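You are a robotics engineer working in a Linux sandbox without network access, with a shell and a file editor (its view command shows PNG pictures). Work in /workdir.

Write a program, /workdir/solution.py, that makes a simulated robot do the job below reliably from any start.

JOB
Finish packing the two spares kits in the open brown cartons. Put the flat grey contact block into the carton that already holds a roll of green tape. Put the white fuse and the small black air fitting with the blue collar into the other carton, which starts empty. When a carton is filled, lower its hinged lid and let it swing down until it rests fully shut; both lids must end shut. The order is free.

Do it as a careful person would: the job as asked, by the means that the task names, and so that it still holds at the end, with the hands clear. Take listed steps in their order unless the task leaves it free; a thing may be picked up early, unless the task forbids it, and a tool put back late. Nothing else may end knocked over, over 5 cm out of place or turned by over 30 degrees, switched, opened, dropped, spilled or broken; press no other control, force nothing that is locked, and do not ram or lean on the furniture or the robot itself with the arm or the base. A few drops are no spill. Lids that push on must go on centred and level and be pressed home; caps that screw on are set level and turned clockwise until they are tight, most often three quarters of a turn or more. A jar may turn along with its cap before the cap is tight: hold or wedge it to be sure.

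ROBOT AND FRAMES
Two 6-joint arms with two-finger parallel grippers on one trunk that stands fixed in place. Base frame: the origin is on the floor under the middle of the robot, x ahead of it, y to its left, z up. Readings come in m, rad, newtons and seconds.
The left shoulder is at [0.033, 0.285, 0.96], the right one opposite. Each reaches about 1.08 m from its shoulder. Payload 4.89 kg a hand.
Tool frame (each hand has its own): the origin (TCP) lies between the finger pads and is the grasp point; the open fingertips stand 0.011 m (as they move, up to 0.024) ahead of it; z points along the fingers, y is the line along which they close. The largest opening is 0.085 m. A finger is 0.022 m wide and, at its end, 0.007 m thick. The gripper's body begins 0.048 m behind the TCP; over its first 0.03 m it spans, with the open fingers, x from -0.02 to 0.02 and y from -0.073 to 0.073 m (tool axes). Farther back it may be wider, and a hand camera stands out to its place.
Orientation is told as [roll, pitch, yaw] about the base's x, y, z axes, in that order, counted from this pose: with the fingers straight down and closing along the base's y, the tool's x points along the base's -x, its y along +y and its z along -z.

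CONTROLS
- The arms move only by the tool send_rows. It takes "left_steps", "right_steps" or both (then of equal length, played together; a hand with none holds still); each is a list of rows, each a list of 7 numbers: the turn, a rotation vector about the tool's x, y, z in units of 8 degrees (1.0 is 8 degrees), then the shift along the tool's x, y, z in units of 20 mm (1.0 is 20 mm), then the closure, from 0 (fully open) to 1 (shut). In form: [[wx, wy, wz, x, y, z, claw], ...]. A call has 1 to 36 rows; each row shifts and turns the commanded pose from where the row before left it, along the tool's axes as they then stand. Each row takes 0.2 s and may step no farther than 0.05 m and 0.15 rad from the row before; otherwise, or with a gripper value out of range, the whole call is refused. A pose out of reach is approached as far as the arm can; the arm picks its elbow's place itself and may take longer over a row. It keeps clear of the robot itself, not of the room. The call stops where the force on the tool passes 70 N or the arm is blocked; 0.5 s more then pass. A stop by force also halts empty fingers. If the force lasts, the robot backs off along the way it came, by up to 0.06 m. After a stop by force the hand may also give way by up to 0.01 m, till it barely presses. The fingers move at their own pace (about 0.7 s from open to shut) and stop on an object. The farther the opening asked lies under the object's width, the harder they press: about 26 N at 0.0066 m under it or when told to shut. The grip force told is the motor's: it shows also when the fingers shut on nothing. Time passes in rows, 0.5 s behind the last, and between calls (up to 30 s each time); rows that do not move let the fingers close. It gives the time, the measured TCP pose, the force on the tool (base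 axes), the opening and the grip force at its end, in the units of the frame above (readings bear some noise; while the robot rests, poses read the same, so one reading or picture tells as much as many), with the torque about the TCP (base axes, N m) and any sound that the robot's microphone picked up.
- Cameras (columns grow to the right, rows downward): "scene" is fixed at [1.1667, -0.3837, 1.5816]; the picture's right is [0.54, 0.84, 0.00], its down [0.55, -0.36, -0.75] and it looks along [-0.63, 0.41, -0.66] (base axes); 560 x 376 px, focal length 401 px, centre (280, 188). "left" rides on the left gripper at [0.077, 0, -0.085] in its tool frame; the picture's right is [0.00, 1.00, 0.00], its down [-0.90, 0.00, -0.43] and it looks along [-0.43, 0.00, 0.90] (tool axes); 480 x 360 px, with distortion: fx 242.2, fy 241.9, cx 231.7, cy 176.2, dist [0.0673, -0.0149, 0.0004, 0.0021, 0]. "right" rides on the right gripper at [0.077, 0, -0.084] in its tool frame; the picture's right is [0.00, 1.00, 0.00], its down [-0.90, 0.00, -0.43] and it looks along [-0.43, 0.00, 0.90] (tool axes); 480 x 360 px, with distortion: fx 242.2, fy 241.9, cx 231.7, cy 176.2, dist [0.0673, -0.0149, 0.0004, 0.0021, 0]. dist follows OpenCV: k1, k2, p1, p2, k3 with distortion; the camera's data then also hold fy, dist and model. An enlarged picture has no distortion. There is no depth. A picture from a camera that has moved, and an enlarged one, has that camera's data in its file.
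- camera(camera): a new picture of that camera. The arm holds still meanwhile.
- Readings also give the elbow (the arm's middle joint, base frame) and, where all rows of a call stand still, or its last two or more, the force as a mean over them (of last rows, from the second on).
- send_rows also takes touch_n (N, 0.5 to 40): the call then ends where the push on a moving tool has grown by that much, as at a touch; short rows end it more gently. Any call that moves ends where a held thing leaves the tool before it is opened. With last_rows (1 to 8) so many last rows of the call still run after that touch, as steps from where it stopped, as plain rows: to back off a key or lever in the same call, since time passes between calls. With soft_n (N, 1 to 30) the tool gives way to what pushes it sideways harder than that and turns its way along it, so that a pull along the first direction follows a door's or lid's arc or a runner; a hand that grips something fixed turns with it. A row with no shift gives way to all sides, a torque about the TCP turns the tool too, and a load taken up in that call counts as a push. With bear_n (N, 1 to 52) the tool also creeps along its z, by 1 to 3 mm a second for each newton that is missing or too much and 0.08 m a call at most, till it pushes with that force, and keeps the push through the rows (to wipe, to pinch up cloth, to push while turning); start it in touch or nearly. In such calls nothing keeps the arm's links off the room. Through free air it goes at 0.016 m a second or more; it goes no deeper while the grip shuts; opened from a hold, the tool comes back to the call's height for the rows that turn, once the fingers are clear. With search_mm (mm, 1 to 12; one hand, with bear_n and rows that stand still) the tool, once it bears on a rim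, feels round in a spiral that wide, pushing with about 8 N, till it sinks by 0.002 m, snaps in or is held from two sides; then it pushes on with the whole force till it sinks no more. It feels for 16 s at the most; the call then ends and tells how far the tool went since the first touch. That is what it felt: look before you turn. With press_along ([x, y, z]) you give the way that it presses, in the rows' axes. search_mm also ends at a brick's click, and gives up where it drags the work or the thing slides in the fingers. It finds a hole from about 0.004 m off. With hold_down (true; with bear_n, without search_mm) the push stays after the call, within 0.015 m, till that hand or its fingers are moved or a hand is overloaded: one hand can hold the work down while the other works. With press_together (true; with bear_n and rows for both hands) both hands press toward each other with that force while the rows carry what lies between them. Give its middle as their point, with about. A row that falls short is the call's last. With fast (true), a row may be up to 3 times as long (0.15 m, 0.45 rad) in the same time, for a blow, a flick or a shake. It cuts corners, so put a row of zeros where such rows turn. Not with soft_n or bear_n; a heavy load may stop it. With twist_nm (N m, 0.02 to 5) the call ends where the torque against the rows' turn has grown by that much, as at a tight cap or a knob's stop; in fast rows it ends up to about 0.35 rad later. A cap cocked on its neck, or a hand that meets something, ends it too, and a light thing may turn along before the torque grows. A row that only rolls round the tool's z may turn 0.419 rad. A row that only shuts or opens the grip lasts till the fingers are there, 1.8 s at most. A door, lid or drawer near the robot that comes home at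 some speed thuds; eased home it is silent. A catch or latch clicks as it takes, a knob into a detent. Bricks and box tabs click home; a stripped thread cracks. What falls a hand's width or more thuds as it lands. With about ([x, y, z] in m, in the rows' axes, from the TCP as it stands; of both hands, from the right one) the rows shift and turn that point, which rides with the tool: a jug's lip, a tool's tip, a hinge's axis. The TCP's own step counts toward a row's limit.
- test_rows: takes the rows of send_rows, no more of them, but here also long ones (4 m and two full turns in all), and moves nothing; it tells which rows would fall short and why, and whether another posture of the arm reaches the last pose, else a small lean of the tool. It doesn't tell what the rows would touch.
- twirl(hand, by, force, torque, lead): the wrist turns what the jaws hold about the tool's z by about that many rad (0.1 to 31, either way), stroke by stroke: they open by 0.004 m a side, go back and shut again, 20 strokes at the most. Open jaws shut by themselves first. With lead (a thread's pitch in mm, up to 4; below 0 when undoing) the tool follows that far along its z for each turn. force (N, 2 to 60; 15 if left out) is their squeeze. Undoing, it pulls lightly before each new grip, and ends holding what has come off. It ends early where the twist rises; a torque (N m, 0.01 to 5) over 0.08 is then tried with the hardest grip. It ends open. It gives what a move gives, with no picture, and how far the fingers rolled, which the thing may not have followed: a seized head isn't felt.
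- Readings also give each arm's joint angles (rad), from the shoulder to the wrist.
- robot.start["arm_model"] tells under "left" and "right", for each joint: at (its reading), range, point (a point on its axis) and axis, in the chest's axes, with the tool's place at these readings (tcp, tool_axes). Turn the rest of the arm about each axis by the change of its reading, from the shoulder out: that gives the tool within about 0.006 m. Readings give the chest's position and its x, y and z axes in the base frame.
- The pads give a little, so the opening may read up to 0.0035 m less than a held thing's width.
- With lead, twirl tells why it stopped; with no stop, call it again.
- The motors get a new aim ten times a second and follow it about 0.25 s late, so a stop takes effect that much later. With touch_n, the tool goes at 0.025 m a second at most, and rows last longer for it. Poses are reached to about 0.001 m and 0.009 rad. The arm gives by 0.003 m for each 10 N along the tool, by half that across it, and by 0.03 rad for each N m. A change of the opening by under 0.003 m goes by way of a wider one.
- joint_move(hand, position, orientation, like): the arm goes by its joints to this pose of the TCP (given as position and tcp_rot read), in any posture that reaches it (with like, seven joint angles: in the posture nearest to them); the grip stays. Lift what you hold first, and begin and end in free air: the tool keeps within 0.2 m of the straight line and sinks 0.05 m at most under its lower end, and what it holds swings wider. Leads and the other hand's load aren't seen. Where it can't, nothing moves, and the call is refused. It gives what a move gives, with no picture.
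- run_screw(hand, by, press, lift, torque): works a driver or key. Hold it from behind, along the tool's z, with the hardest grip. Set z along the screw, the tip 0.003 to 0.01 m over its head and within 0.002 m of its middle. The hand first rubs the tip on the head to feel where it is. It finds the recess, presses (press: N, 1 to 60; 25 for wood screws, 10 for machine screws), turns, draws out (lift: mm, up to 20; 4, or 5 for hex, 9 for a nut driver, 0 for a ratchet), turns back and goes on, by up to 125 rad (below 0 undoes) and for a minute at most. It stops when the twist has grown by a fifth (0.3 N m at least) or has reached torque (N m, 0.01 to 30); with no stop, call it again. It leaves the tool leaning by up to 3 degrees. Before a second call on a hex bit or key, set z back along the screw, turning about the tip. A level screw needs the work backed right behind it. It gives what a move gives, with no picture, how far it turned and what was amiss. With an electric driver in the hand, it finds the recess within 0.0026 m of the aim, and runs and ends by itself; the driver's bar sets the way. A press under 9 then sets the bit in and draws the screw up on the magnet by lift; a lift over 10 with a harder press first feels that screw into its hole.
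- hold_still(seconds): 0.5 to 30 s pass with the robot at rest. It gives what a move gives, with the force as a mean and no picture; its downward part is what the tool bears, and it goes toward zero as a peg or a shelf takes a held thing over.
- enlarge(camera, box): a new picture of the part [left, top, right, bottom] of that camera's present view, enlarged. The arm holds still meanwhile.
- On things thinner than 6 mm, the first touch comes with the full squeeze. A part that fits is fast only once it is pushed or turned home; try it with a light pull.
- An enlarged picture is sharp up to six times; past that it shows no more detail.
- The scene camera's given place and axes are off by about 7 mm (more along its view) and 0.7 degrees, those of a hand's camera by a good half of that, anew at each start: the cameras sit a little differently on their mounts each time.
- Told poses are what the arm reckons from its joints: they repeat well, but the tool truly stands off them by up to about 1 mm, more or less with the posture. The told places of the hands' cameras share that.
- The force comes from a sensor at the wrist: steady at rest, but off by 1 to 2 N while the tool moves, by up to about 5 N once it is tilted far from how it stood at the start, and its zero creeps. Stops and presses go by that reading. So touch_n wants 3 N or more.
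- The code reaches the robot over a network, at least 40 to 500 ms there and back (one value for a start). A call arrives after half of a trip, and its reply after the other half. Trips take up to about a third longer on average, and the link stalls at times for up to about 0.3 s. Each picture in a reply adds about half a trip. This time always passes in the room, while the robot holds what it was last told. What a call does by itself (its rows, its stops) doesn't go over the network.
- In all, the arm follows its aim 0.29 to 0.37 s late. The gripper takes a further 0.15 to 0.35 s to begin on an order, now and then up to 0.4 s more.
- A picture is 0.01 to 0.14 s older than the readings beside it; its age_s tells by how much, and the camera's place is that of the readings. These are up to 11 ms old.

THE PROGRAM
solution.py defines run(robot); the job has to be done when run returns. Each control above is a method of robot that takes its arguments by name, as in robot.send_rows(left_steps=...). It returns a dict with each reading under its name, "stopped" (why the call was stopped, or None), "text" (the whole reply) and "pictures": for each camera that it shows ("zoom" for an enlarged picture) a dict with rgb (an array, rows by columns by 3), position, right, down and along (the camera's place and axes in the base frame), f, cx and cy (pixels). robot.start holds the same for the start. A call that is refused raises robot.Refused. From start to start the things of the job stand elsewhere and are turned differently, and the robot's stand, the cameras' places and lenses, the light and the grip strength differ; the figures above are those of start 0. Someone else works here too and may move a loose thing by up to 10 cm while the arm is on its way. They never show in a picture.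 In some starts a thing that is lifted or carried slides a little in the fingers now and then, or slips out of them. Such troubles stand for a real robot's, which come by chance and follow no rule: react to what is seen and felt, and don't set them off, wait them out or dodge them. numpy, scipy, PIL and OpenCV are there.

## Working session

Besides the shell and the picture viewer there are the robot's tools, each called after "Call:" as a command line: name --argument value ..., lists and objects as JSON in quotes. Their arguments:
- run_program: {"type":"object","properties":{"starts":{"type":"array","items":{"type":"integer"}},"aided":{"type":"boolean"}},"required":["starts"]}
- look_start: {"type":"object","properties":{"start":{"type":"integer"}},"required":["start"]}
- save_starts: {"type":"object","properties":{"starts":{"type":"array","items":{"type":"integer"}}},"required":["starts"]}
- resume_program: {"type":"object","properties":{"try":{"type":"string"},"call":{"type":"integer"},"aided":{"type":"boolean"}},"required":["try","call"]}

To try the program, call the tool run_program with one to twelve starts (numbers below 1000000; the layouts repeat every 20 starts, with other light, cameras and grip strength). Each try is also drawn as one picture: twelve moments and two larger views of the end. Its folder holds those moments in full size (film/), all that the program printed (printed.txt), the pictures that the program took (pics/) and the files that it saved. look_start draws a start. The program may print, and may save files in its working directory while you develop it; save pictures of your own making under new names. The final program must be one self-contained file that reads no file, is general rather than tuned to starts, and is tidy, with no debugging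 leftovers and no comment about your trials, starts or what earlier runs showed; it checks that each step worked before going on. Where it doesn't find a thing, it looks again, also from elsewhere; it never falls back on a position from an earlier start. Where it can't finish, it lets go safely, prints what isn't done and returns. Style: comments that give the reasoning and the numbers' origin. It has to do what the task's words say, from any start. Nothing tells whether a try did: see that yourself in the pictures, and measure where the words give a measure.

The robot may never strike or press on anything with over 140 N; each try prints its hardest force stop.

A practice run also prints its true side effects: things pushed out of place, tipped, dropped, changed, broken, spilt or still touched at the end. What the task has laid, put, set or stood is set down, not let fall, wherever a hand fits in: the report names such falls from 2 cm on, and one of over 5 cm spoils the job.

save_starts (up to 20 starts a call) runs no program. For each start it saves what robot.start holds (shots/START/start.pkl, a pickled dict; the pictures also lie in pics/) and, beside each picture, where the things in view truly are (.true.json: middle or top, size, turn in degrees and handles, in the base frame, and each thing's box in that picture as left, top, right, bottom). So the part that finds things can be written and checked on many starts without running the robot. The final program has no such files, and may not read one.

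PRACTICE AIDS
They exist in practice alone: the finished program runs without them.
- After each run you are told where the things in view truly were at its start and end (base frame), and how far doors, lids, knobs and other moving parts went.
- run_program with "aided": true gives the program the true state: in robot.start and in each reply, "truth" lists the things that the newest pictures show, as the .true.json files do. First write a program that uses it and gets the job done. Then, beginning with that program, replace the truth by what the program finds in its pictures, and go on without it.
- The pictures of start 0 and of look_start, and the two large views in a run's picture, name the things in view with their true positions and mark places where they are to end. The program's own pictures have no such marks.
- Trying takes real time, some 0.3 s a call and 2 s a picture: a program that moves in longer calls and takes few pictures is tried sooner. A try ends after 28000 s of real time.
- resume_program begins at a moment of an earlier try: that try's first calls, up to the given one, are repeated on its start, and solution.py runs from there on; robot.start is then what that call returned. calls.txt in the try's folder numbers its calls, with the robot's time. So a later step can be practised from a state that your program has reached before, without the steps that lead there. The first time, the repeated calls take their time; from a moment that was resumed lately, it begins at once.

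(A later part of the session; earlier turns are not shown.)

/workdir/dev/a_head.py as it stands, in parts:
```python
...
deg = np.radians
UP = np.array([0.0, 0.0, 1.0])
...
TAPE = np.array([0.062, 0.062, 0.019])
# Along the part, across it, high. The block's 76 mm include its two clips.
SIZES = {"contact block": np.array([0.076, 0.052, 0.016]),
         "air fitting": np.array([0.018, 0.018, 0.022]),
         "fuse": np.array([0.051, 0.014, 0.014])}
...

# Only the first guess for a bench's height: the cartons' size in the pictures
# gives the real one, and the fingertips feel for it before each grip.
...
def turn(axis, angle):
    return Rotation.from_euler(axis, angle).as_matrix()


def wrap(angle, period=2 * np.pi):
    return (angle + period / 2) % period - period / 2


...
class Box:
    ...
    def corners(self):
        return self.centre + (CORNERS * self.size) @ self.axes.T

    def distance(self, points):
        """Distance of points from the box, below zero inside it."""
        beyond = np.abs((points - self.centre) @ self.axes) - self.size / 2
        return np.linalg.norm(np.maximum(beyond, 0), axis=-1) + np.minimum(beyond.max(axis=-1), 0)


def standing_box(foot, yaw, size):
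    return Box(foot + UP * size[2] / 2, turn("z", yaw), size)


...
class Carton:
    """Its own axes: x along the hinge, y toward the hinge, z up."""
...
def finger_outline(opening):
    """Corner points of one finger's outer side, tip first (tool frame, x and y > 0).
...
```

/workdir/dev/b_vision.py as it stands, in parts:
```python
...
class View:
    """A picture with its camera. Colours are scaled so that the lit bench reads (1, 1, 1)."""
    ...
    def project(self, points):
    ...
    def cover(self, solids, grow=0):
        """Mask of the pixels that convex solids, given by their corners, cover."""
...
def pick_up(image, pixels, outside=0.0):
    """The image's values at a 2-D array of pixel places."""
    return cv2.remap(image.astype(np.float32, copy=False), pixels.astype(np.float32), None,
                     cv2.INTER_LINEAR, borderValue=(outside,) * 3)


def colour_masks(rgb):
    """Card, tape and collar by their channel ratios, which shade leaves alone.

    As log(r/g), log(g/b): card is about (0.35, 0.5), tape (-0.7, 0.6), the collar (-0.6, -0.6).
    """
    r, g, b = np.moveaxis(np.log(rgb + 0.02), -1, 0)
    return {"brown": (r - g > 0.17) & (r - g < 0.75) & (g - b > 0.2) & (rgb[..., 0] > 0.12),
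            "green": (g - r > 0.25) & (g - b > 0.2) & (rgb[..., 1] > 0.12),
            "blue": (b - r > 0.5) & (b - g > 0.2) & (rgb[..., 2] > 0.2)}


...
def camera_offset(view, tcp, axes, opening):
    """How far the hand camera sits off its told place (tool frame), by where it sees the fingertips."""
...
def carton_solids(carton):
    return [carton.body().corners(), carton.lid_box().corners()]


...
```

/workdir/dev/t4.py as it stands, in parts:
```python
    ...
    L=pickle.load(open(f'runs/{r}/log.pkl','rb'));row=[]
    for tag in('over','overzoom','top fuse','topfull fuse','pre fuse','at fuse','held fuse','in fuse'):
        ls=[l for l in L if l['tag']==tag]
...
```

View /workdir/dev/v.png

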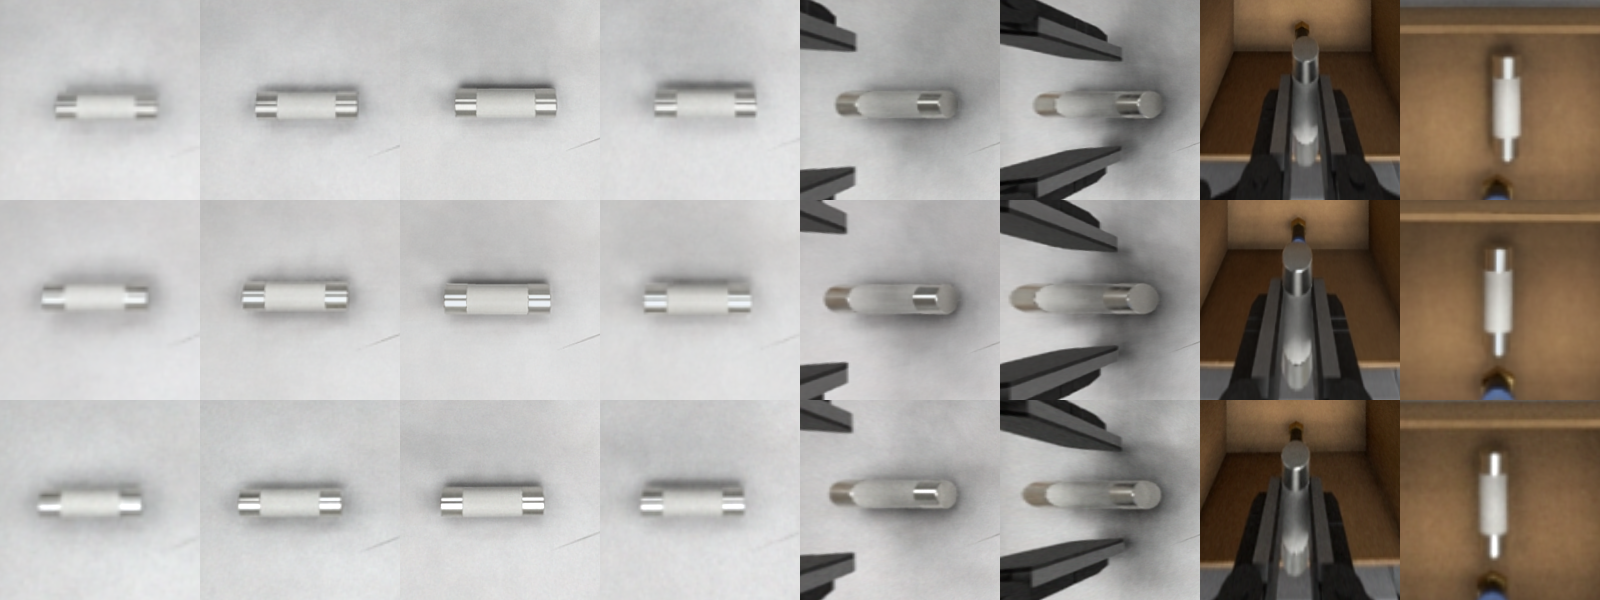

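```bash
cd /workdir && cat >> dev/a_head.py <<'EOF'


@dataclass
class Part:
    name: str
    foot: np.ndarray   # middle of the underside
    yaw: float         # of its length
    upright: bool = False  # a fitting on its base, which can be gripped from any side

    def box(self):
        return standing_box(self.foot, self.yaw, SIZES[self.name])
EOF
cat > dev/c_parts.py <<'EOF'


class Patch:
    """A view redrawn from straight above at one height: 1 mm a pixel, rows along u, columns along v."""

    def __init__(self, view, centre, yaw, reach):
        steps = np.arange(-round(reach * 1000), round(reach * 1000) + 1) / 1000
        u, v = turn("z", yaw).T[:2]
        self.points = centre + steps[:, None, None] * u + steps[None, :, None] * v
        pixels = view.project(self.points)
        self.rgb = pick_up(view.rgb, pixels)
        self.seen = ndimage.minimum_filter(pick_up(view.hidden, pixels, 1.0) < 0.01, 5)
        # The blue channel sets the grey and white parts off best from both bench and card.
        self.shade = np.log(cv2.GaussianBlur(self.rgb[..., 2], (0, 0), 0.7) + 0.05)

    def edges(self, axis, most):
        """Change of shade per mm along u (0) or v (1); capped, so that no single edge outvotes the rest."""
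        return np.minimum(np.abs(np.gradient(self.shade, axis=axis)), most) * self.seen

    def colourful(self):
        return (np.ptp(self.rgb, axis=2) > 0.3 * self.rgb.max(axis=2)) & self.seen


def mean_at(image, u, v, length, width):
    """For every pixel, the mean over a rectangle whose middle lies (u, v) pixels from it."""
    return np.roll(cv2.blur(image.astype(np.float32), (width, length)), (-u, -v), axis=(0, 1))


def block_score(patch):
    """A 66 x 52 mm grey top with an edge on all four sides."""
    ends, sides = patch.edges(0, 0.08), patch.edges(1, 0.08)
    edges = [mean_at(ends, u, 0, 3, 45) for u in (-33, 33)] + [mean_at(sides, 0, v, 59, 3) for v in (-26, 26)]
    grey = (patch.rgb[..., 1] > 0.15) & (patch.rgb[..., 1] < 0.8) & ~patch.colourful() & patch.seen
    return (np.min(edges, axis=0) + np.mean(edges, axis=0)) / 0.16 * mean_at(grey, 0, 0, 61, 47) ** 3


def fuse_score(patch):
    """Two chrome caps, 41 mm apart and streaked along the axis, with a smooth pale body between them."""
    along, across = patch.edges(0, 0.15), patch.edges(1, 0.15)
    caps = [mean_at(across, u, 0, 9, 15) for u in (-20, 20)]
    busy = np.hypot(along, across)
    around = np.mean([mean_at(busy, 0, v, 45, 5) for v in (-14, 14)]
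                     + [mean_at(busy, u, 0, 5, 15) for u in (-38, 38)], axis=0)
    pale = (patch.rgb[..., 1] > 0.4) & ~patch.colourful() & patch.seen
    streaks = 0.7 * np.min(caps, axis=0) + 0.3 * np.mean(caps, axis=0)
    return (streaks - around - mean_at(along, 0, 0, 15, 9)) / 0.08 * mean_at(pale, 0, 0, 21, 7)


def match_part(view, name, foot, reach, yaws):
    """The best match of the block or the fuse within reach of a place, and its score (1 at best)."""
    score, height = (block_score, 0.016) if name == "contact block" else (fuse_score, 0.007)
    rim = 45  # pixels that the rectangles need around a middle
    best = (-1.0, None)
    for yaw in yaws:
        patch = Patch(view, foot + UP * height, yaw, reach + rim / 1000)
        scores = score(patch)[rim:-rim, rim:-rim]
        if scores.max() > best[0]:
            place = patch.points[rim:-rim, rim:-rim].reshape(-1, 3)[scores.argmax()]
            best = (scores.max(), Part(name, place - UP * height, wrap(yaw, np.pi)))
    return best


def match_fitting(view, foot, reach):
    """The fitting nearest to a place, or None: a small black and blue spot that stands alone."""
    height = 0.014  # the middle of body and collar, 6 to 22 mm up on a standing fitting
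    patch = Patch(view, foot + UP * height, 0.0, reach + 0.025)
    blue = colour_masks(patch.rgb)["blue"]
    black = (patch.rgb.max(axis=2) < 0.3) & (patch.rgb[..., 2] > 0.7 * patch.rgb[..., 0] - 0.02)
    spots = ndimage.binary_fill_holes(ndimage.binary_closing((blue | black) & patch.seen, iterations=2))
    labels, _ = ndimage.label(ndimage.binary_opening(spots, iterations=2))
    found = []
    for label, box in enumerate(ndimage.find_objects(labels), 1):
        spot, points = labels[box] == label, patch.points[box]
        collar = spot & blue[box]
        # In square mm: 150 from straight above, up to 450 when seen at a slant.
        if not (90 < spot.sum() < 520 and max(spot.shape) < 42 and 15 < collar.sum() < 280):
            continue
        middle = points[spot].mean(axis=0)
        toward_collar = points[collar].mean(axis=0) - middle
        # Standing, the collar is 7 mm above that middle and so seems to lie away from the camera.
        ray = middle - view.origin
        upright = np.linalg.norm((toward_collar + 0.007 * ray / ray[2])[:2]) < 0.0035
        found.append(Part("air fitting", middle - UP * height, np.arctan2(*toward_collar[1::-1]), upright))
    return min(found, key=lambda part: np.linalg.norm(part.foot - foot), default=None)
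EOF
cat > dev/tv.py <<'EOF'
import pickle,json,time,sys,glob
exec(open('dev/a_head.py').read()+open('dev/b_vision.py').read()+open('dev/c_parts.py').read())
np.set_printoptions(suppress=True,linewidth=200,precision=2)
DOWN=np.diag([-1.,1.,-1.])
def truth(i):
    T={}
    for c in ['scene','left','right']:
        for t in json.load(open(f'shots/{i}/pics/000_{c}.true.json'))['things']: T.setdefault(t['name'],t)
    return T
def tcart(T):
    return [Carton(np.array(T[n]['top'])-[0,0,.003],deg(T[n]['yaw']),deg(T[n+' lid']['now'])) for n in('mains coil carton','low volt carton') if n in T and n+' lid' in T]
def cerr(c,T):
    t=min(tcart(T),key=lambda t:np.linalg.norm(t.foot-c.foot))
    return np.round([*(c.foot-t.foot)*1e3,np.degrees(wrap(c.yaw-t.yaw)),np.degrees(c.lid-t.lid)],1)
def hide(v,p,R,w):
    o=finger_outline(w);S=[]
    for sy in(-1,1):
        for pts in(np.vstack([o[:4],[[.015,w/2,o[3,2]]]]),np.vstack([o[3:],[[.02,w/2,o[3,2]+.003],[.02,0.0,-.07]]])):
            S.append(p+np.vstack([pts*[1,sy,1],pts*[-1,sy,1]])@R.T)
    v.hidden=v.cover(S,3)
def tpart(T,n):
    t=T[n];return Part(n,np.array([*t['centre'][:2],t['foot_top_z'][0]]),deg(t['yaw']+(90 if n=='contact block' else 0)))
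def logs(r):
    L=pickle.load(open(f'runs/{r}/log.pkl','rb'));off={}
    for l in L:
        v=View(l['pic'])
        if l['arm'] not in off: off[l['arm']]=camera_offset(v,l['p'],l['R'],l['w'])[0]
        v.origin=v.origin+l['R']@off[l['arm']];hide(v,l['p'],l['R'],l['w']);l['v']=v
    return L
def perr(p,t): return None if p is None else np.round([*(p.foot-t.foot)[:2]*1e3,np.degrees(wrap(p.yaw-t.yaw,np.pi))],1)
EOF
cat > dev/t5.py <<'EOF'
exec(open('dev/tv.py').read())
for r in ['005_start2','006_start7','006_start4']:
    for l in logs(r):
        v=l['v'];tag=l['tag']
        for n in SIZES:
            if n not in l['truth']:continue
            wide=tag in('over','overzoom')
            if not(wide or tag.endswith(n)) or tag.startswith('held'):continue
            t=tpart(l['truth'],n)
            if wide and t.foot[2]>.801:continue
            t0=time.time();reach=.2 if wide else .1 if tag.startswith('top') else .03
            if n=='air fitting': p=match_fitting(v,t.foot,reach);s=p and p.upright;s2=0
            else:
                s,p=match_part(v,n,t.foot,reach,deg(np.arange(2.5,180,5)))
                t1=time.time()-t0
                h=v.hidden.copy();v.hidden=h|v.cover([t.box().corners()],3);s2=match_part(v,n,t.foot,reach,deg(np.arange(2.5,180,5)))[0];v.hidden=h
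            print(r[-6:],tag.split()[0],n[:5],np.round(s,2) if s else s,perr(p,t),'next %.2f'%s2, '%.1fs'%(time.time()-t0))
EOF
python3 dev/t5.py
```

```text
start2 over conta 0.51 [0.  0.  2.5] next 0.47 4.5s
start2 over air f None None next 0.00 0.0s
start2 over fuse 0.71 [-1.  -1.   2.5] next 0.57 4.4s
start2 overzoom conta 0.56 [-1.   0.  -2.5] next 0.50 3.8sTraceback (most recent call last):
    return bound(*args, **kwds)
numpy._core._exceptions._UFuncOutputCastingError: Cannot cast ufunc 'multiply' output from dtype('float64') to dtype('bool') with casting rule 'same_kind'

During handling of the above exception, another exception occurred:

Traceback (most recent call last):
  File "/workdir/dev/t5.py", line 17, in <module>
    print(r[-6:],tag.split()[0],n[:5],np.round(s,2) if s else s,perr(p,t),'next %.2f'%s2, '%.1fs'%(time.time()-t0))
                                      ~~~~~~~~^^^^^
numpy._core._exceptions._UFuncOutputCastingError: Cannot cast ufunc 'multiply' output from dtype('float64') to dtype('bool') with casting rule 'same_kind'
```

```bash
cd /workdir && cat > dev/t6.py <<'EOF'
exec(open('dev/tv.py').read())
L=logs('005_start2');l=[l for l in L if l['tag']=='over'][0];v=l['v']
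t=tpart(l['truth'],'fuse');P=Patch(v,t.foot+UP*.016,0,.25)
im=np.clip(P.rgb*220,0,255).astype('u1').copy()
for n in('contact block','fuse'):
    t=tpart(l['truth'],n);h=v.hidden.copy();v.hidden=h|v.cover([t.box().corners()],3)
    for k in range(3):
        s,p=match_part(v,n,t.foot,.2,deg(np.arange(0,180,10)));v.hidden=v.hidden|v.cover([p.box().corners()],3)
        c=((p.box().corners()-P.points[0,0])[:,1::-1]*1000).astype(np.int32);cv2.polylines(im,[cv2.convexHull(c)],True,(255,0,0));cv2.putText(im,'%.2f'%s,tuple(c[0]),0,.4,(255,0,255))
    v.hidden=h
e=np.hypot(P.edges(0,1),P.edges(1,1));e=np.repeat(np.clip(e/.1*255,0,255).astype('u1')[...,None],3,2)
cv2.imwrite('dev/v.png',cv2.resize(np.hstack([im,e]),None,fx=1.5,fy=1.5)[...,::-1])
t=tpart(l['truth'],'air fitting');P=Patch(v,t.foot+UP*.014,0,.012);print((P.rgb[:,12]*100).astype(int).T)
EOF
python3 dev/t6.py
```

```text
[[ 44  33  26  25  26  25  25  27  35  43  46  48  48  47  47  49  49  48  38  29  38  44  48  65  86]
 [ 40  29  22  22  25  26  28  32  42  53  58  59  57  54  52  52  52  52  43  37  46  53  56  72  91]
 [ 34  23  16  18  23  27  33  43  57  73  79  80  75  68  61  59  58  59  54  52  64  72  75  86 100]]
```

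View /workdir/dev/v.png

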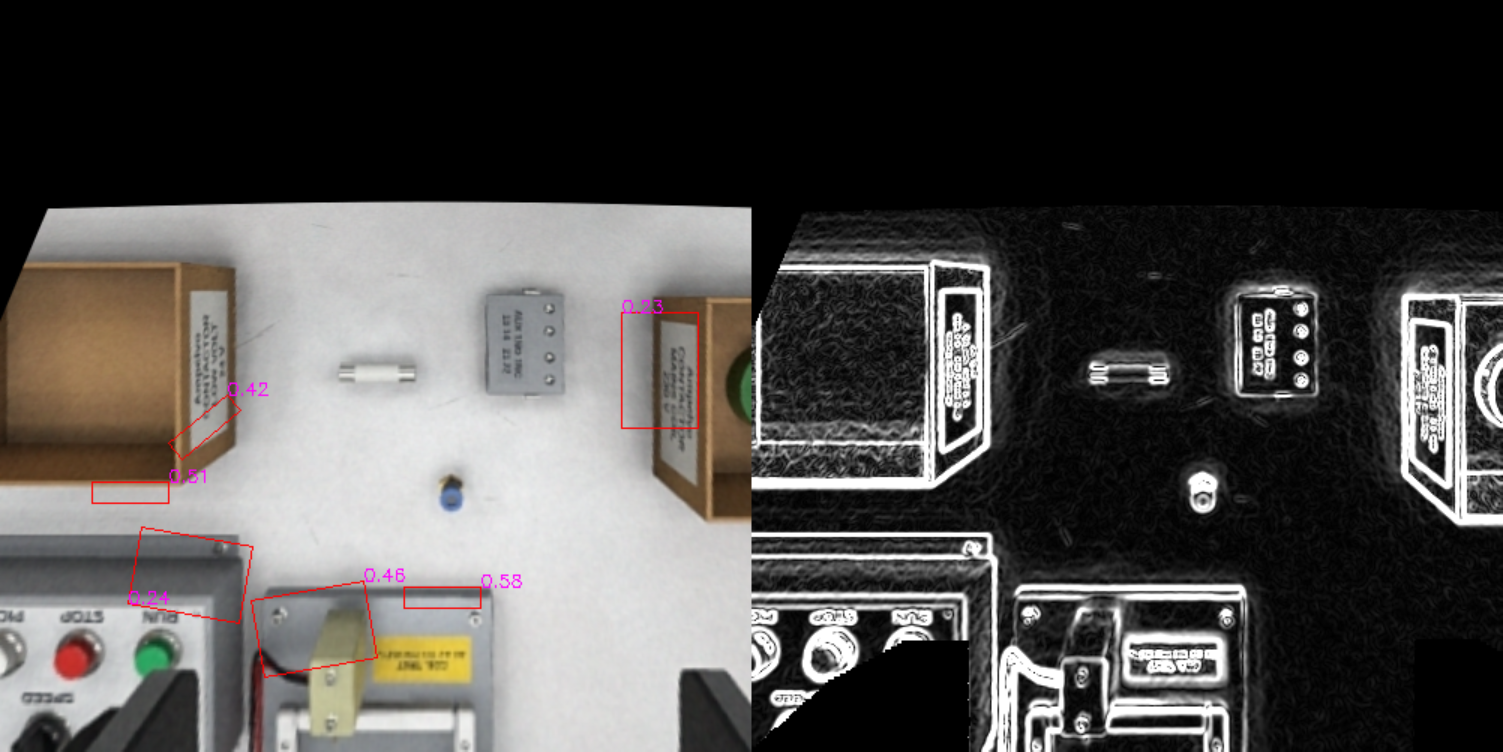

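```bash
cd /workdir && python3 - <<'EOF'
s=open('dev/c_parts.py').read()
a=s.index("    def edges(self");b=s.index("def match_part")
s=s[:a]+'''    def slopes(self, most):
        """Change of shade per mm along u and v; capped, so that no single edge outvotes the rest."""
        return np.clip(np.gradient(self.shade), -most, most) * self.seen

    def plain(self, darkest, brightest):
        """Mask of what is colourless and of a brightness between two limits."""
        r, g, b = np.moveaxis(self.rgb, 2, 0)
        return (np.abs(r - b) + np.abs(g - b) < 0.4 * g) & (g > darkest) & (g < brightest) & self.seen


def mean_at(image, u, v, length, width):
    """For every pixel, the mean over a rectangle whose middle lies (u, v) pixels from it."""
    return np.roll(cv2.blur(image.astype(np.float32), (width, length)), (-u, -v), axis=(0, 1))


def second_highest(maps):
    """One side of a part may lie near something else."""
    return np.sort(maps, axis=0)[-2]


def block_score(patch):
    """A grey top of 66 x 52 mm with a straight edge on all four sides and calm around it."""
    along, across = patch.slopes(0.05) / 0.05
    edges = ([np.abs(mean_at(along, u, 0, 1, 45)) for u in (-33, 33)]
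             + [np.abs(mean_at(across, 0, v, 59, 1)) for v in (-26, 26)])
    edges = [cv2.dilate(edge, np.ones((3, 3), np.uint8)) * 0.8 + edge * 0.2 for edge in edges]
    busy = np.hypot(along, across) > 0.9
    around = second_highest([mean_at(busy, u, 0, 5, 45) for u in (-46, 46)]
                            + [mean_at(busy, 0, v, 59, 5) for v in (-39, 39)])
    grey = mean_at(patch.plain(0.12, 0.8), 0, 0, 61, 47)
    return ((np.min(edges, axis=0) + np.mean(edges, axis=0) - around) / 2) * grey ** 3


def fuse_score(patch):
    """Two chrome caps, 41 mm apart and streaked along the axis, with a smooth pale body between them."""
    along, across = np.abs(patch.slopes(0.1)) / 0.1
    caps = [mean_at(across, u, v, 9, 7) for u in (-20, 20) for v in (-4, 4)]
    busy = np.hypot(along, across)
    around = second_highest([mean_at(busy, 0, v, 45, 5) for v in (-15, 15)]
                            + [mean_at(busy, u, 0, 5, 15) for u in (-39, 39)])
    streaks = (np.min(caps, axis=0) + np.mean(caps, axis=0)) / 2
    pale = mean_at(patch.plain(0.3, 9.0), 0, 0, 21, 7)
    return (streaks - around / 2 - mean_at(busy, 0, 0, 15, 5)) * pale


'''+s[b:]
s=s.replace("rim = 45","rim = 50")
open('dev/c_parts.py','w').write(s)
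s=open('dev/b_vision.py').read()
s=s.replace('"blue": (b - r > 0.5) & (b - g > 0.2)','"blue": (b - r > 0.35) & (b - g > 0.15)')
open('dev/b_vision.py','w').write(s)
s=open('dev/t5.py').read()
s=s.replace("s=p and p.upright;s2=0","s=float(p.upright) if p else -1;s2=0").replace("print(r[-6:],tag.split()[0],n[:5],np.round(s,2) if s else s,perr(p,t),'next %.2f'%s2, '%.1fs'%(time.time()-t0))","out.setdefault((n[:5],tag.split()[0]),[]).append('%.2f/%.2f %s'%(s,s2,perr(p,t)))")
s=s.replace("for r in","out={}\nfor r in",1).replace("reach=.2 if","reach=.16 if")+"for k in sorted(out): print(*k,' | '.join(out[k]))\n"
open('dev/t5.py','w').write(s)
EOF
time python3 dev/t5.py
```

```text
air f at -1.00/0.00 None | -1.00/0.00 None | -1.00/0.00 None
air f in 1.00/0.00 [ 5.   0.8 48.2] | 1.00/0.00 [ 0.9  0.7 72. ] | 1.00/0.00 [  2.8  -1.8 -37.8]
air f over 1.00/0.00 [ 1.3  0.7 82.2] | 1.00/0.00 [  6.3   0.8 -69.1] | 1.00/0.00 [ 3.6 -0.4 83.7] | 1.00/0.00 [  1.9   0.4 -66.4] | 1.00/0.00 [ 6.5  0.7 78.4] | 1.00/0.00 [  3.7  -1.7 -85.4]
air f overzoom 1.00/0.00 [  3.    0.6 -71.2] | 1.00/0.00 [ 6.   0.9 73.2] | 1.00/0.00 [ 3.8 -0.4  0.7] | 1.00/0.00 [  1.7   0.8 -22.2] | 1.00/0.00 [  6.2   0.5 -87.4] | 1.00/0.00 [  3.3  -1.6 -80.7]
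air f pre -1.00/0.00 None | -1.00/0.00 None | 1.00/0.00 [  7.2   0.7 -89.2] | -1.00/0.00 None | 1.00/0.00 [ 7.3 -0.6 89.2]
air f top 1.00/0.00 [ 3.7  0.1 88.9] | 1.00/0.00 [  3.8   1.5 -76.8] | 1.00/0.00 [ 3.7  0.9 87.5] | 1.00/0.00 [ 2.3  0.2 84.3] | 1.00/0.00 [  3.5  -1.4 -32.5]
air f topfull 1.00/0.00 [  3.6   0.4 -86.2] | 1.00/0.00 [  3.4   1.5 -75.8] | 1.00/0.00 [  2.9   0.8 -86.9] | 1.00/0.00 [ 2.3  0.6 88.6] | 1.00/0.00 [ 3.3 -1.3 85.3]
conta at 0.56/0.00 [-6.   0.3 -2.5] | 0.58/0.00 [-7.   0.3 -2.5] | 0.50/0.00 [-20.5  16.1  -9.5]
conta in 0.84/0.00 [-2.  -1.1  2.5] | 0.93/0.00 [-4.   1.2 -2.5] | 0.80/0.00 [ 1.1 -2.   2.5]
conta over 0.74/0.23 [1.  1.  2.5] | 0.70/0.22 [ 2.   0.9 -2.5] | 0.55/0.19 [ 3.   0.9 -2.5]
conta overzoom 0.82/0.18 [ 0.   1.  -2.5] | 0.85/0.18 [ 1.  -0.  -2.5] | 0.70/0.18 [ 3.  -0.1 -2.5]
conta pre 0.65/0.00 [-5.  -0.2  2.5] | 0.66/0.01 [-5.   0.2 -2.5] | 0.58/0.00 [ 7.  11.   0.5] | 0.53/0.00 [-10.2   6.6  -9.5]
conta top 0.76/0.12 [ 0.   0.  -2.5] | 0.83/0.15 [ 0.   0.  -2.5] | 0.65/0.13 [ 2.  -1.1 -2.5] | 0.79/0.00 [ 3.1 -0.8  0.5]
conta topfull 0.67/0.11 [0.  0.  2.5] | 0.73/0.11 [ 0.   0.  -2.5] | 0.67/0.10 [1.  0.  2.5] | 0.66/0.15 [ 2.  -2.5  0.5]
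fuse at 0.32/0.01 [ 0.6 -9.  -2.5] | 0.24/0.02 [ 1.6 -9.1 -2.5] | 0.29/0.01 [-0.3 -7.  -2.5]
fuse in 0.31/-0.00 [ 8.1  1.6 -2.5] | 0.35/-0.00 [ 4.1  1.8 -2.5] | 0.32/-0.00 [ 6.  -0.3 -2.5]
fuse over 0.44/0.39 [-0.  -1.  -2.5] | 0.41/0.41 [  38.2 -114.2   42.5] | 0.43/0.41 [ 1.  -1.  -2.5] | 0.47/0.39 [-1.   0.  -2.5] | 0.43/0.35 [ 4.  -0.8  2.5] | 0.46/0.35 [ 0.9 -3.  -2.5]
fuse overzoom 0.41/0.32 [ 0.  -1.   2.5] | 0.40/0.36 [ 3.  -0.1 -2.5] | 0.43/0.34 [ 1.  -1.  -2.5] | 0.48/0.35 [-1.  -1.  -2.5] | 0.40/0.29 [ 3.1 -1.9  2.5] | 0.45/0.32 [ 0.9 -3.  -2.5]
fuse pre 0.47/0.01 [ 0.7 -8.  -2.5] | 0.51/0.01 [ 2.7 -7.1 -2.5] | 0.50/0.01 [-0.3 -8.  -2.5]
fuse top 0.43/0.11 [5.  0.2 2.5] | 0.46/0.06 [0.  0.  2.5] | 0.53/0.08 [ 1.  -1.  -2.5]
fuse topfull 0.43/0.26 [5.  0.2 2.5] | 0.39/0.24 [ 0.   0.  -2.5] | 0.45/0.24 [ 1.9 -2.1 -2.5]
real	1m21.019s
user	1m17.291s
sys	0m7.002s
```

```bash
cd /workdir && cat > dev/t6.py <<'EOF'
exec(open('dev/tv.py').read())
L=logs('005_start2');row=[];row2=[]
def tile(v,c,yaw=0,txt=''):
    P=Patch(v,c,yaw,.05);im=cv2.resize(np.clip(P.rgb*220,0,255).astype('u1'),(303,303),interpolation=cv2.INTER_CUBIC);cv2.putText(im,txt,(5,15),0,.5,(255,0,255));cv2.drawMarker(im,(151,151),(255,0,0),0,10);return im
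for l in L:
    v=l['v']
    if l['tag'] in('at contact block','top contact block'):
        im=tile(v,tpart(l['truth'],'contact block').foot+UP*.016);cv2.rectangle(im,(151-78,151-99),(151+78,151+99),(255,0,0));row.append(im)
    if l['tag'] in('at air fitting','top air fitting','pre air fitting'):row.append(tile(v,tpart(l['truth'],'air fitting').foot+UP*.0205))
    if l['tag'] in('over','overzoom','topfull fuse'):
        t=tpart(l['truth'],'fuse');v.hidden|=v.cover([t.box().corners()],3)
        s,p=match_part(v,'fuse',t.foot,.16,deg(np.arange(2.5,180,10)));row2.append(tile(v,p.foot+UP*.007,p.yaw,'%.2f'%s))
cv2.imwrite('dev/v.png',np.vstack([np.hstack((row[:3]+row[-2:])),np.hstack(row2[:5])])[...,::-1])
EOF
python3 dev/t6.py
```

```text
(no output)
```

View /workdir/dev/v.png

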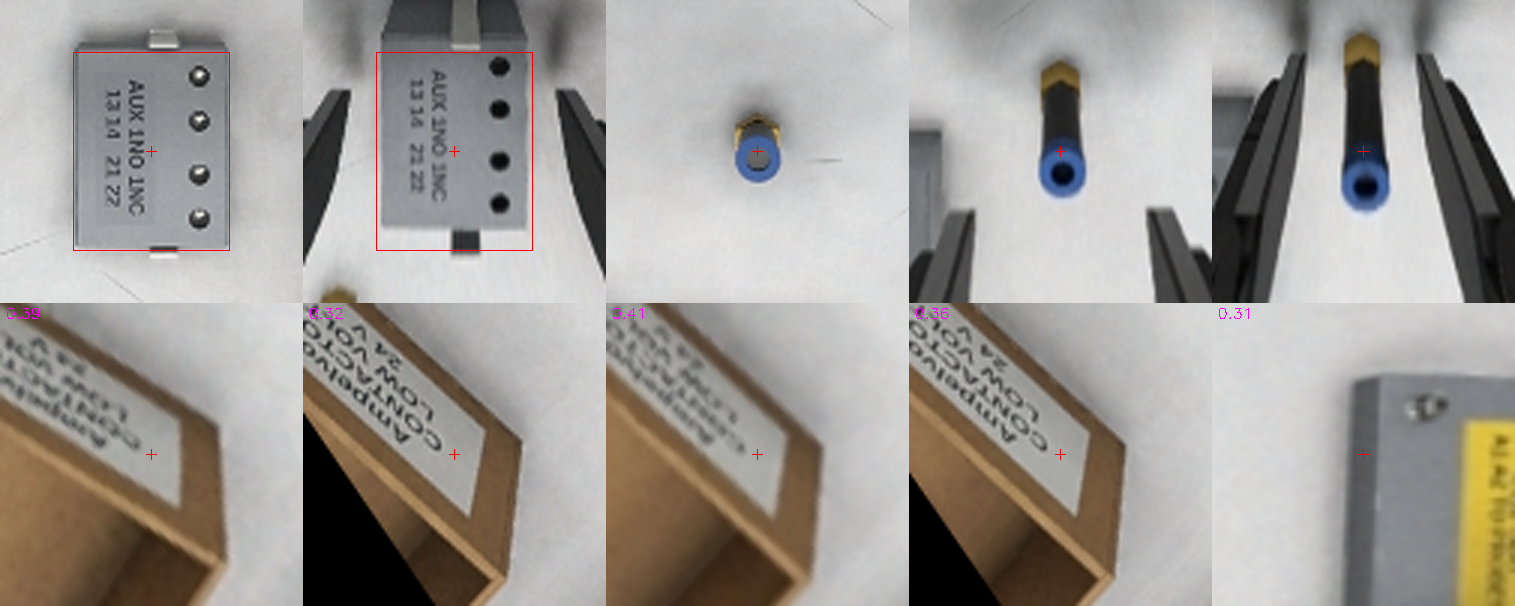

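```bash
cd /workdir && python3 - <<'EOF'
s=open('dev/c_parts.py').read()
a=s.index("def fuse_score");
s=s[:a]+'''def fuse_score(patch):
    """Two chrome caps, 41 mm apart and streaked along the axis, with a smooth pale body between them."""
    along, across = np.abs(patch.slopes(0.1)) / 0.1
    streaks = [mean_at(across, u, v, 11, 7) for u in (-20, 20) for v in (-4, 4)]
    rims = [mean_at(along, u, 0, 17, 9) for u in (-20, 20)]  # a long edge has streaks, but none of these
    caps = np.minimum((np.min(streaks, axis=0) + np.mean(streaks, axis=0)) / 2, 2.5 * np.min(rims, axis=0))
    busy = np.hypot(along, across)
    around = second_highest([mean_at(busy, 0, v, 45, 5) for v in (-15, 15)]
                            + [mean_at(busy, u, 0, 5, 15) for u in (-39, 39)])
    calm = (around + mean_at(busy, 0, 0, 15, 5)) / 2
    return (caps - calm) / (caps + 0.15) * mean_at(patch.plain(0.3, 9.0), 0, 0, 21, 7)


def match_part(view, name, foot, reach, yaws):
    """The best match of the block or the fuse within reach of a place, and its score (1 at best)."""
    score, height = (block_score, BLOCK_BODY[2]) if name == BLOCK else (fuse_score, SIZES[FUSE][2] / 2)
    rim = 50  # pixels that the rectangles need around a middle
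    best = (-1.0, None)
    for yaw in yaws:
        patch = Patch(view, foot + UP * height, yaw, reach + rim / 1000)
        scores = score(patch)[rim:-rim, rim:-rim]
        if scores.max() > best[0]:
            place = patch.points[rim:-rim, rim:-rim].reshape(-1, 3)[scores.argmax()]
            best = (scores.max(), Part(name, place - UP * height, wrap(yaw, np.pi)))
    return best


def find_collar(view, near, reach):
    """The middle of the collar-sized blue spot nearest to a point, at that point's height, or None."""
    patch = Patch(view, near, 0.0, reach + 0.02)
    blue = colour_masks(patch.rgb)["blue"] & patch.seen
    labels, _ = ndimage.label(ndimage.binary_fill_holes(ndimage.binary_closing(blue, iterations=2)))
    cut_off = ndimage.binary_dilation(~patch.seen, border_value=1)
    spots = []
    for label, box in enumerate(ndimage.find_objects(labels), 1):
        spot = labels[box] == label
        # The collar is 15 mm across: 180 square mm face on, 40 edge on. Push buttons have 380 and more.
        if 25 < spot.sum() < 340 and 9 < max(spot.shape) < 30 and not cut_off[box][spot].any():
            spots.append(patch.points[box][spot].mean(axis=0))
    return min(spots, key=lambda spot: np.linalg.norm(spot - near), default=None)


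def match_fitting(view, foot, reach):
    """The fitting nearest to a place, standing or lying, or None. The view must be from well above."""
    collar = find_collar(view, foot + UP * COLLAR_HEIGHT, reach)
    if collar is None:
        return None
    standing = Part(FITTING, collar - UP * COLLAR_HEIGHT, 0.0, upright=True)
    # Were it lying, the collar would be lower on the same ray, with the black body beside it.
    ray = collar - view.origin
    low = collar + ray / ray[2] * (SIZES[FITTING][1] / 2 - COLLAR_HEIGHT)
    patch = Patch(view, low, 0.0, 0.022)
    black = (patch.rgb.max(axis=2) < 0.4) & (patch.rgb[..., 2] > 0.7 * patch.rgb[..., 0]) & patch.seen
    outside = standing.box().distance(patch.points[..., None, :] - ray / ray[2] * np.linspace(0.009, -0.015, 9)[:, None])
    beside = black & (outside.min(axis=-1) > 0)
    if beside.sum() < 30:  # of the body's 150 square mm
        return standing
    toward = low - patch.points[black].mean(axis=0)
    yaw = np.arctan2(toward[1], toward[0])
    return Part(FITTING, low - turn("z", yaw) @ [COLLAR_HEIGHT / 2 - 0.002, 0, SIZES[FITTING][1] / 2], yaw)
'''
open('dev/c_parts.py','w').write(s)
s=open('dev/a_head.py').read()
a=s.index("# Along the part");b=s.index("# Only the first guess")
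s=s[:a]+'''BLOCK, FITTING, FUSE = "contact block", "air fitting", "fuse"
# Along the part, across it, high.
SIZES = {BLOCK: np.array([0.076, 0.052, 0.016]), FITTING: np.array([0.018, 0.018, 0.024]),
         FUSE: np.array([0.051, 0.014, 0.014])}
BLOCK_BODY = np.array([0.066, 0.052, 0.013])  # without its two clips
COLLAR_HEIGHT = 0.024

'''+s[b:]
open('dev/a_head.py','w').write(s)
s=open('dev/t5.py').read()
s=s.replace("            t0=time.time()","            if not tag.startswith('in '): v.hidden|=v.cover([b for c in tcart(l['truth']) for b in carton_solids(c)],3)\n            t0=time.time()")
s=s.replace("if n=='air fitting': p=","if n=='air fitting' and tag[:2] in('at','pr'):\n                c=find_collar(v,t.foot+UP*.024,.03);p=Part(n,c,0) if c is not None else None;s=s2=0\n            elif n=='air fitting': p=").replace("2.5,180,5","2.5,180,7.5")
open('dev/t5.py','w').write(s)
EOF
time python3 dev/t5.py
```

```text
air f at 0.00/0.00 [-0.2  0.4 89. ] | 0.00/0.00 [  0.2   0.2 -90. ] | 0.00/0.00 [ -0.2  -0.  -90. ]
air f in 1.00/0.00 [  1.6   0.9 -88. ] | 1.00/0.00 [ -1.6   0.7 -90. ] | 1.00/0.00 [ -0.1  -1.5 -90. ]
air f over 1.00/0.00 [ -1.1   0.4 -90. ] | 1.00/0.00 [  2.1   0.5 -90. ] | 1.00/0.00 [ -0.1  -0.7 -90. ] | 1.00/0.00 [ -1.9   0.3 -90. ] | 1.00/0.00 [  2.3   0.5 -90. ] | 1.00/0.00 [  0.   -1.6 -90. ]
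air f overzoom 1.00/0.00 [ -1.1   0.5 -90. ] | 1.00/0.00 [  1.9   0.7 -90. ] | 1.00/0.00 [  0.   -0.4 -90. ] | 1.00/0.00 [ -2.    0.6 -90. ] | 1.00/0.00 [  2.4   0.5 -90. ] | 1.00/0.00 [ -0.2  -1.7 -90. ]
air f pre 0.00/0.00 None | 0.00/0.00 None | 0.00/0.00 [-0.2  0.5 89. ] | 0.00/0.00 [ -0.8  -0.  -90. ] | 0.00/0.00 [ -0.7  -0.4 -90. ]
air f top 1.00/0.00 [  1.1   0.1 -90. ] | 1.00/0.00 [ 0.7  0.5 89. ] | 1.00/0.00 [ 1.   0.6 89. ] | 1.00/0.00 [ -0.9   0.4 -90. ] | 1.00/0.00 [  0.1  -1.3 -90. ]
air f topfull 1.00/0.00 [  1.    0.3 -90. ] | 1.00/0.00 [ 0.6  0.5 89. ] | 1.00/0.00 [ 0.9  0.6 89. ] | 1.00/0.00 [ -0.7   0.6 -90. ] | 1.00/0.00 [ -0.   -1.2 -90. ]
conta at 0.60/0.00 [1.  0.  2.5] | 0.57/0.00 [2.  1.1 2.5] | 0.46/0.00 [-15.4  11.4  -9.5]
conta in 0.79/0.00 [-1.  -1.   2.5] | 0.88/0.00 [-2.  -0.1  2.5] | 0.78/0.00 [ 2.1 -1.9  2.5]
conta over 0.76/0.03 [0.9 2.  2.5] | 0.64/0.05 [2.  1.1 2.5] | 0.55/0.07 [4.  1.2 2.5]
conta overzoom 0.76/0.04 [-0.   1.   2.5] | 0.73/0.09 [2.  1.1 2.5] | 0.70/0.08 [3.  0.1 2.5]
conta pre 0.65/0.00 [0.  0.  2.5] | 0.62/0.01 [-0.   1.   2.5] | 0.47/0.00 [ 2.9 13.6 -9.5] | 0.49/0.00 [ 2.1 -3.9 -2. ]
conta top 0.66/0.00 [1.  0.  2.5] | 0.64/0.00 [1.  0.  2.5] | 0.62/0.00 [ 3.  -0.9  2.5] | 0.74/0.00 [ 3.  -0.9 -2. ]
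conta topfull 0.63/0.01 [1.  0.  2.5] | 0.59/0.00 [1.  0.  2.5] | 0.60/0.00 [3.  0.1 2.5] | 0.59/0.16 [ 2.7 -3.1 -2. ]
fuse at 0.51/0.08 [ 1.2 -9.1 -5. ] | 0.47/0.09 [  2.1 -10.2  -5. ] | 0.49/0.06 [ 0.3 -8.1 -5. ]
fuse in 0.46/-0.00 [ 8.2  2.3 -5. ] | 0.52/-0.00 [4.  0.2 2.5] | 0.48/-0.00 [ 6.  -0.7  2.5]
fuse over 0.60/0.47 [ 0.  0. -5.] | 0.59/0.45 [ 4.1  0.6 -5. ] | 0.55/0.49 [ 0.8 -2.1 -5. ] | 0.61/0.46 [-1.   0.1 -5. ] | 0.56/0.42 [ 3.9 -1.3 -5. ] | 0.59/0.45 [ 0.7 -3.1 -5. ]
fuse overzoom 0.61/0.50 [ 1.  -0.1 -5. ] | 0.61/0.41 [ 3.  -0.3 -5. ] | 0.60/0.49 [ 0.9 -1.1 -5. ] | 0.61/0.44 [-0.9 -2.   2.5] | 0.59/0.46 [ 3.1 -1.9  2.5] | 0.61/0.44 [ 0.2 -4.   2.5]
fuse pre 0.62/0.06 [ 0.3 -8.1 -5. ] | 0.61/0.14 [ 2.4 -7.2 -5. ] | 0.59/0.08 [ 0.4 -7.1 -5. ]
fuse top 0.64/0.18 [5.  0.2 2.5] | 0.64/0.26 [ 0.1  1.  -5. ] | 0.68/0.24 [ 1.  -0.1 -5. ]
fuse topfull 0.62/0.11 [ 3.1  0.7 -5. ] | 0.58/0.22 [ 1.2  1.9 -5. ] | 0.62/0.22 [ 1.9 -1.2 -5. ]
real	0m49.062s
user	0m46.668s
sys	0m4.388s
```

```bash
cd /workdir && cat > dev/t6.py <<'EOF'
exec(open('dev/tv.py').read())
row=[]
def tile(v,c,yaw=0,txt=''):
    P=Patch(v,c,yaw,.05);im=cv2.resize(np.clip(P.rgb*220,0,255).astype('u1'),(202,202),interpolation=cv2.INTER_CUBIC);cv2.putText(im,txt,(5,15),0,.5,(255,0,255));cv2.drawMarker(im,(101,101),(255,0,0),0,10);return im
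for l in logs('005_start2')+logs('006_start7'):
    v=l['v']
    if l['tag'] in('over','overzoom'):
        t=tpart(l['truth'],'fuse');v.hidden|=v.cover([t.box().corners()]+[b for c in tcart(l['truth']) for b in carton_solids(c)],3)
        for k in range(2):
            s,p=match_part(v,'fuse',t.foot,.16,deg(np.arange(0,180,15)));row.append(tile(v,p.foot+UP*.007,p.yaw,'%.2f'%s));v.hidden|=v.cover([p.box().corners()],6)
cv2.imwrite('dev/v.png',np.vstack([np.hstack(row[:8]),np.hstack(row[8:16])])[...,::-1])
EOF
python3 dev/t6.py
```

```text
(no output)
```

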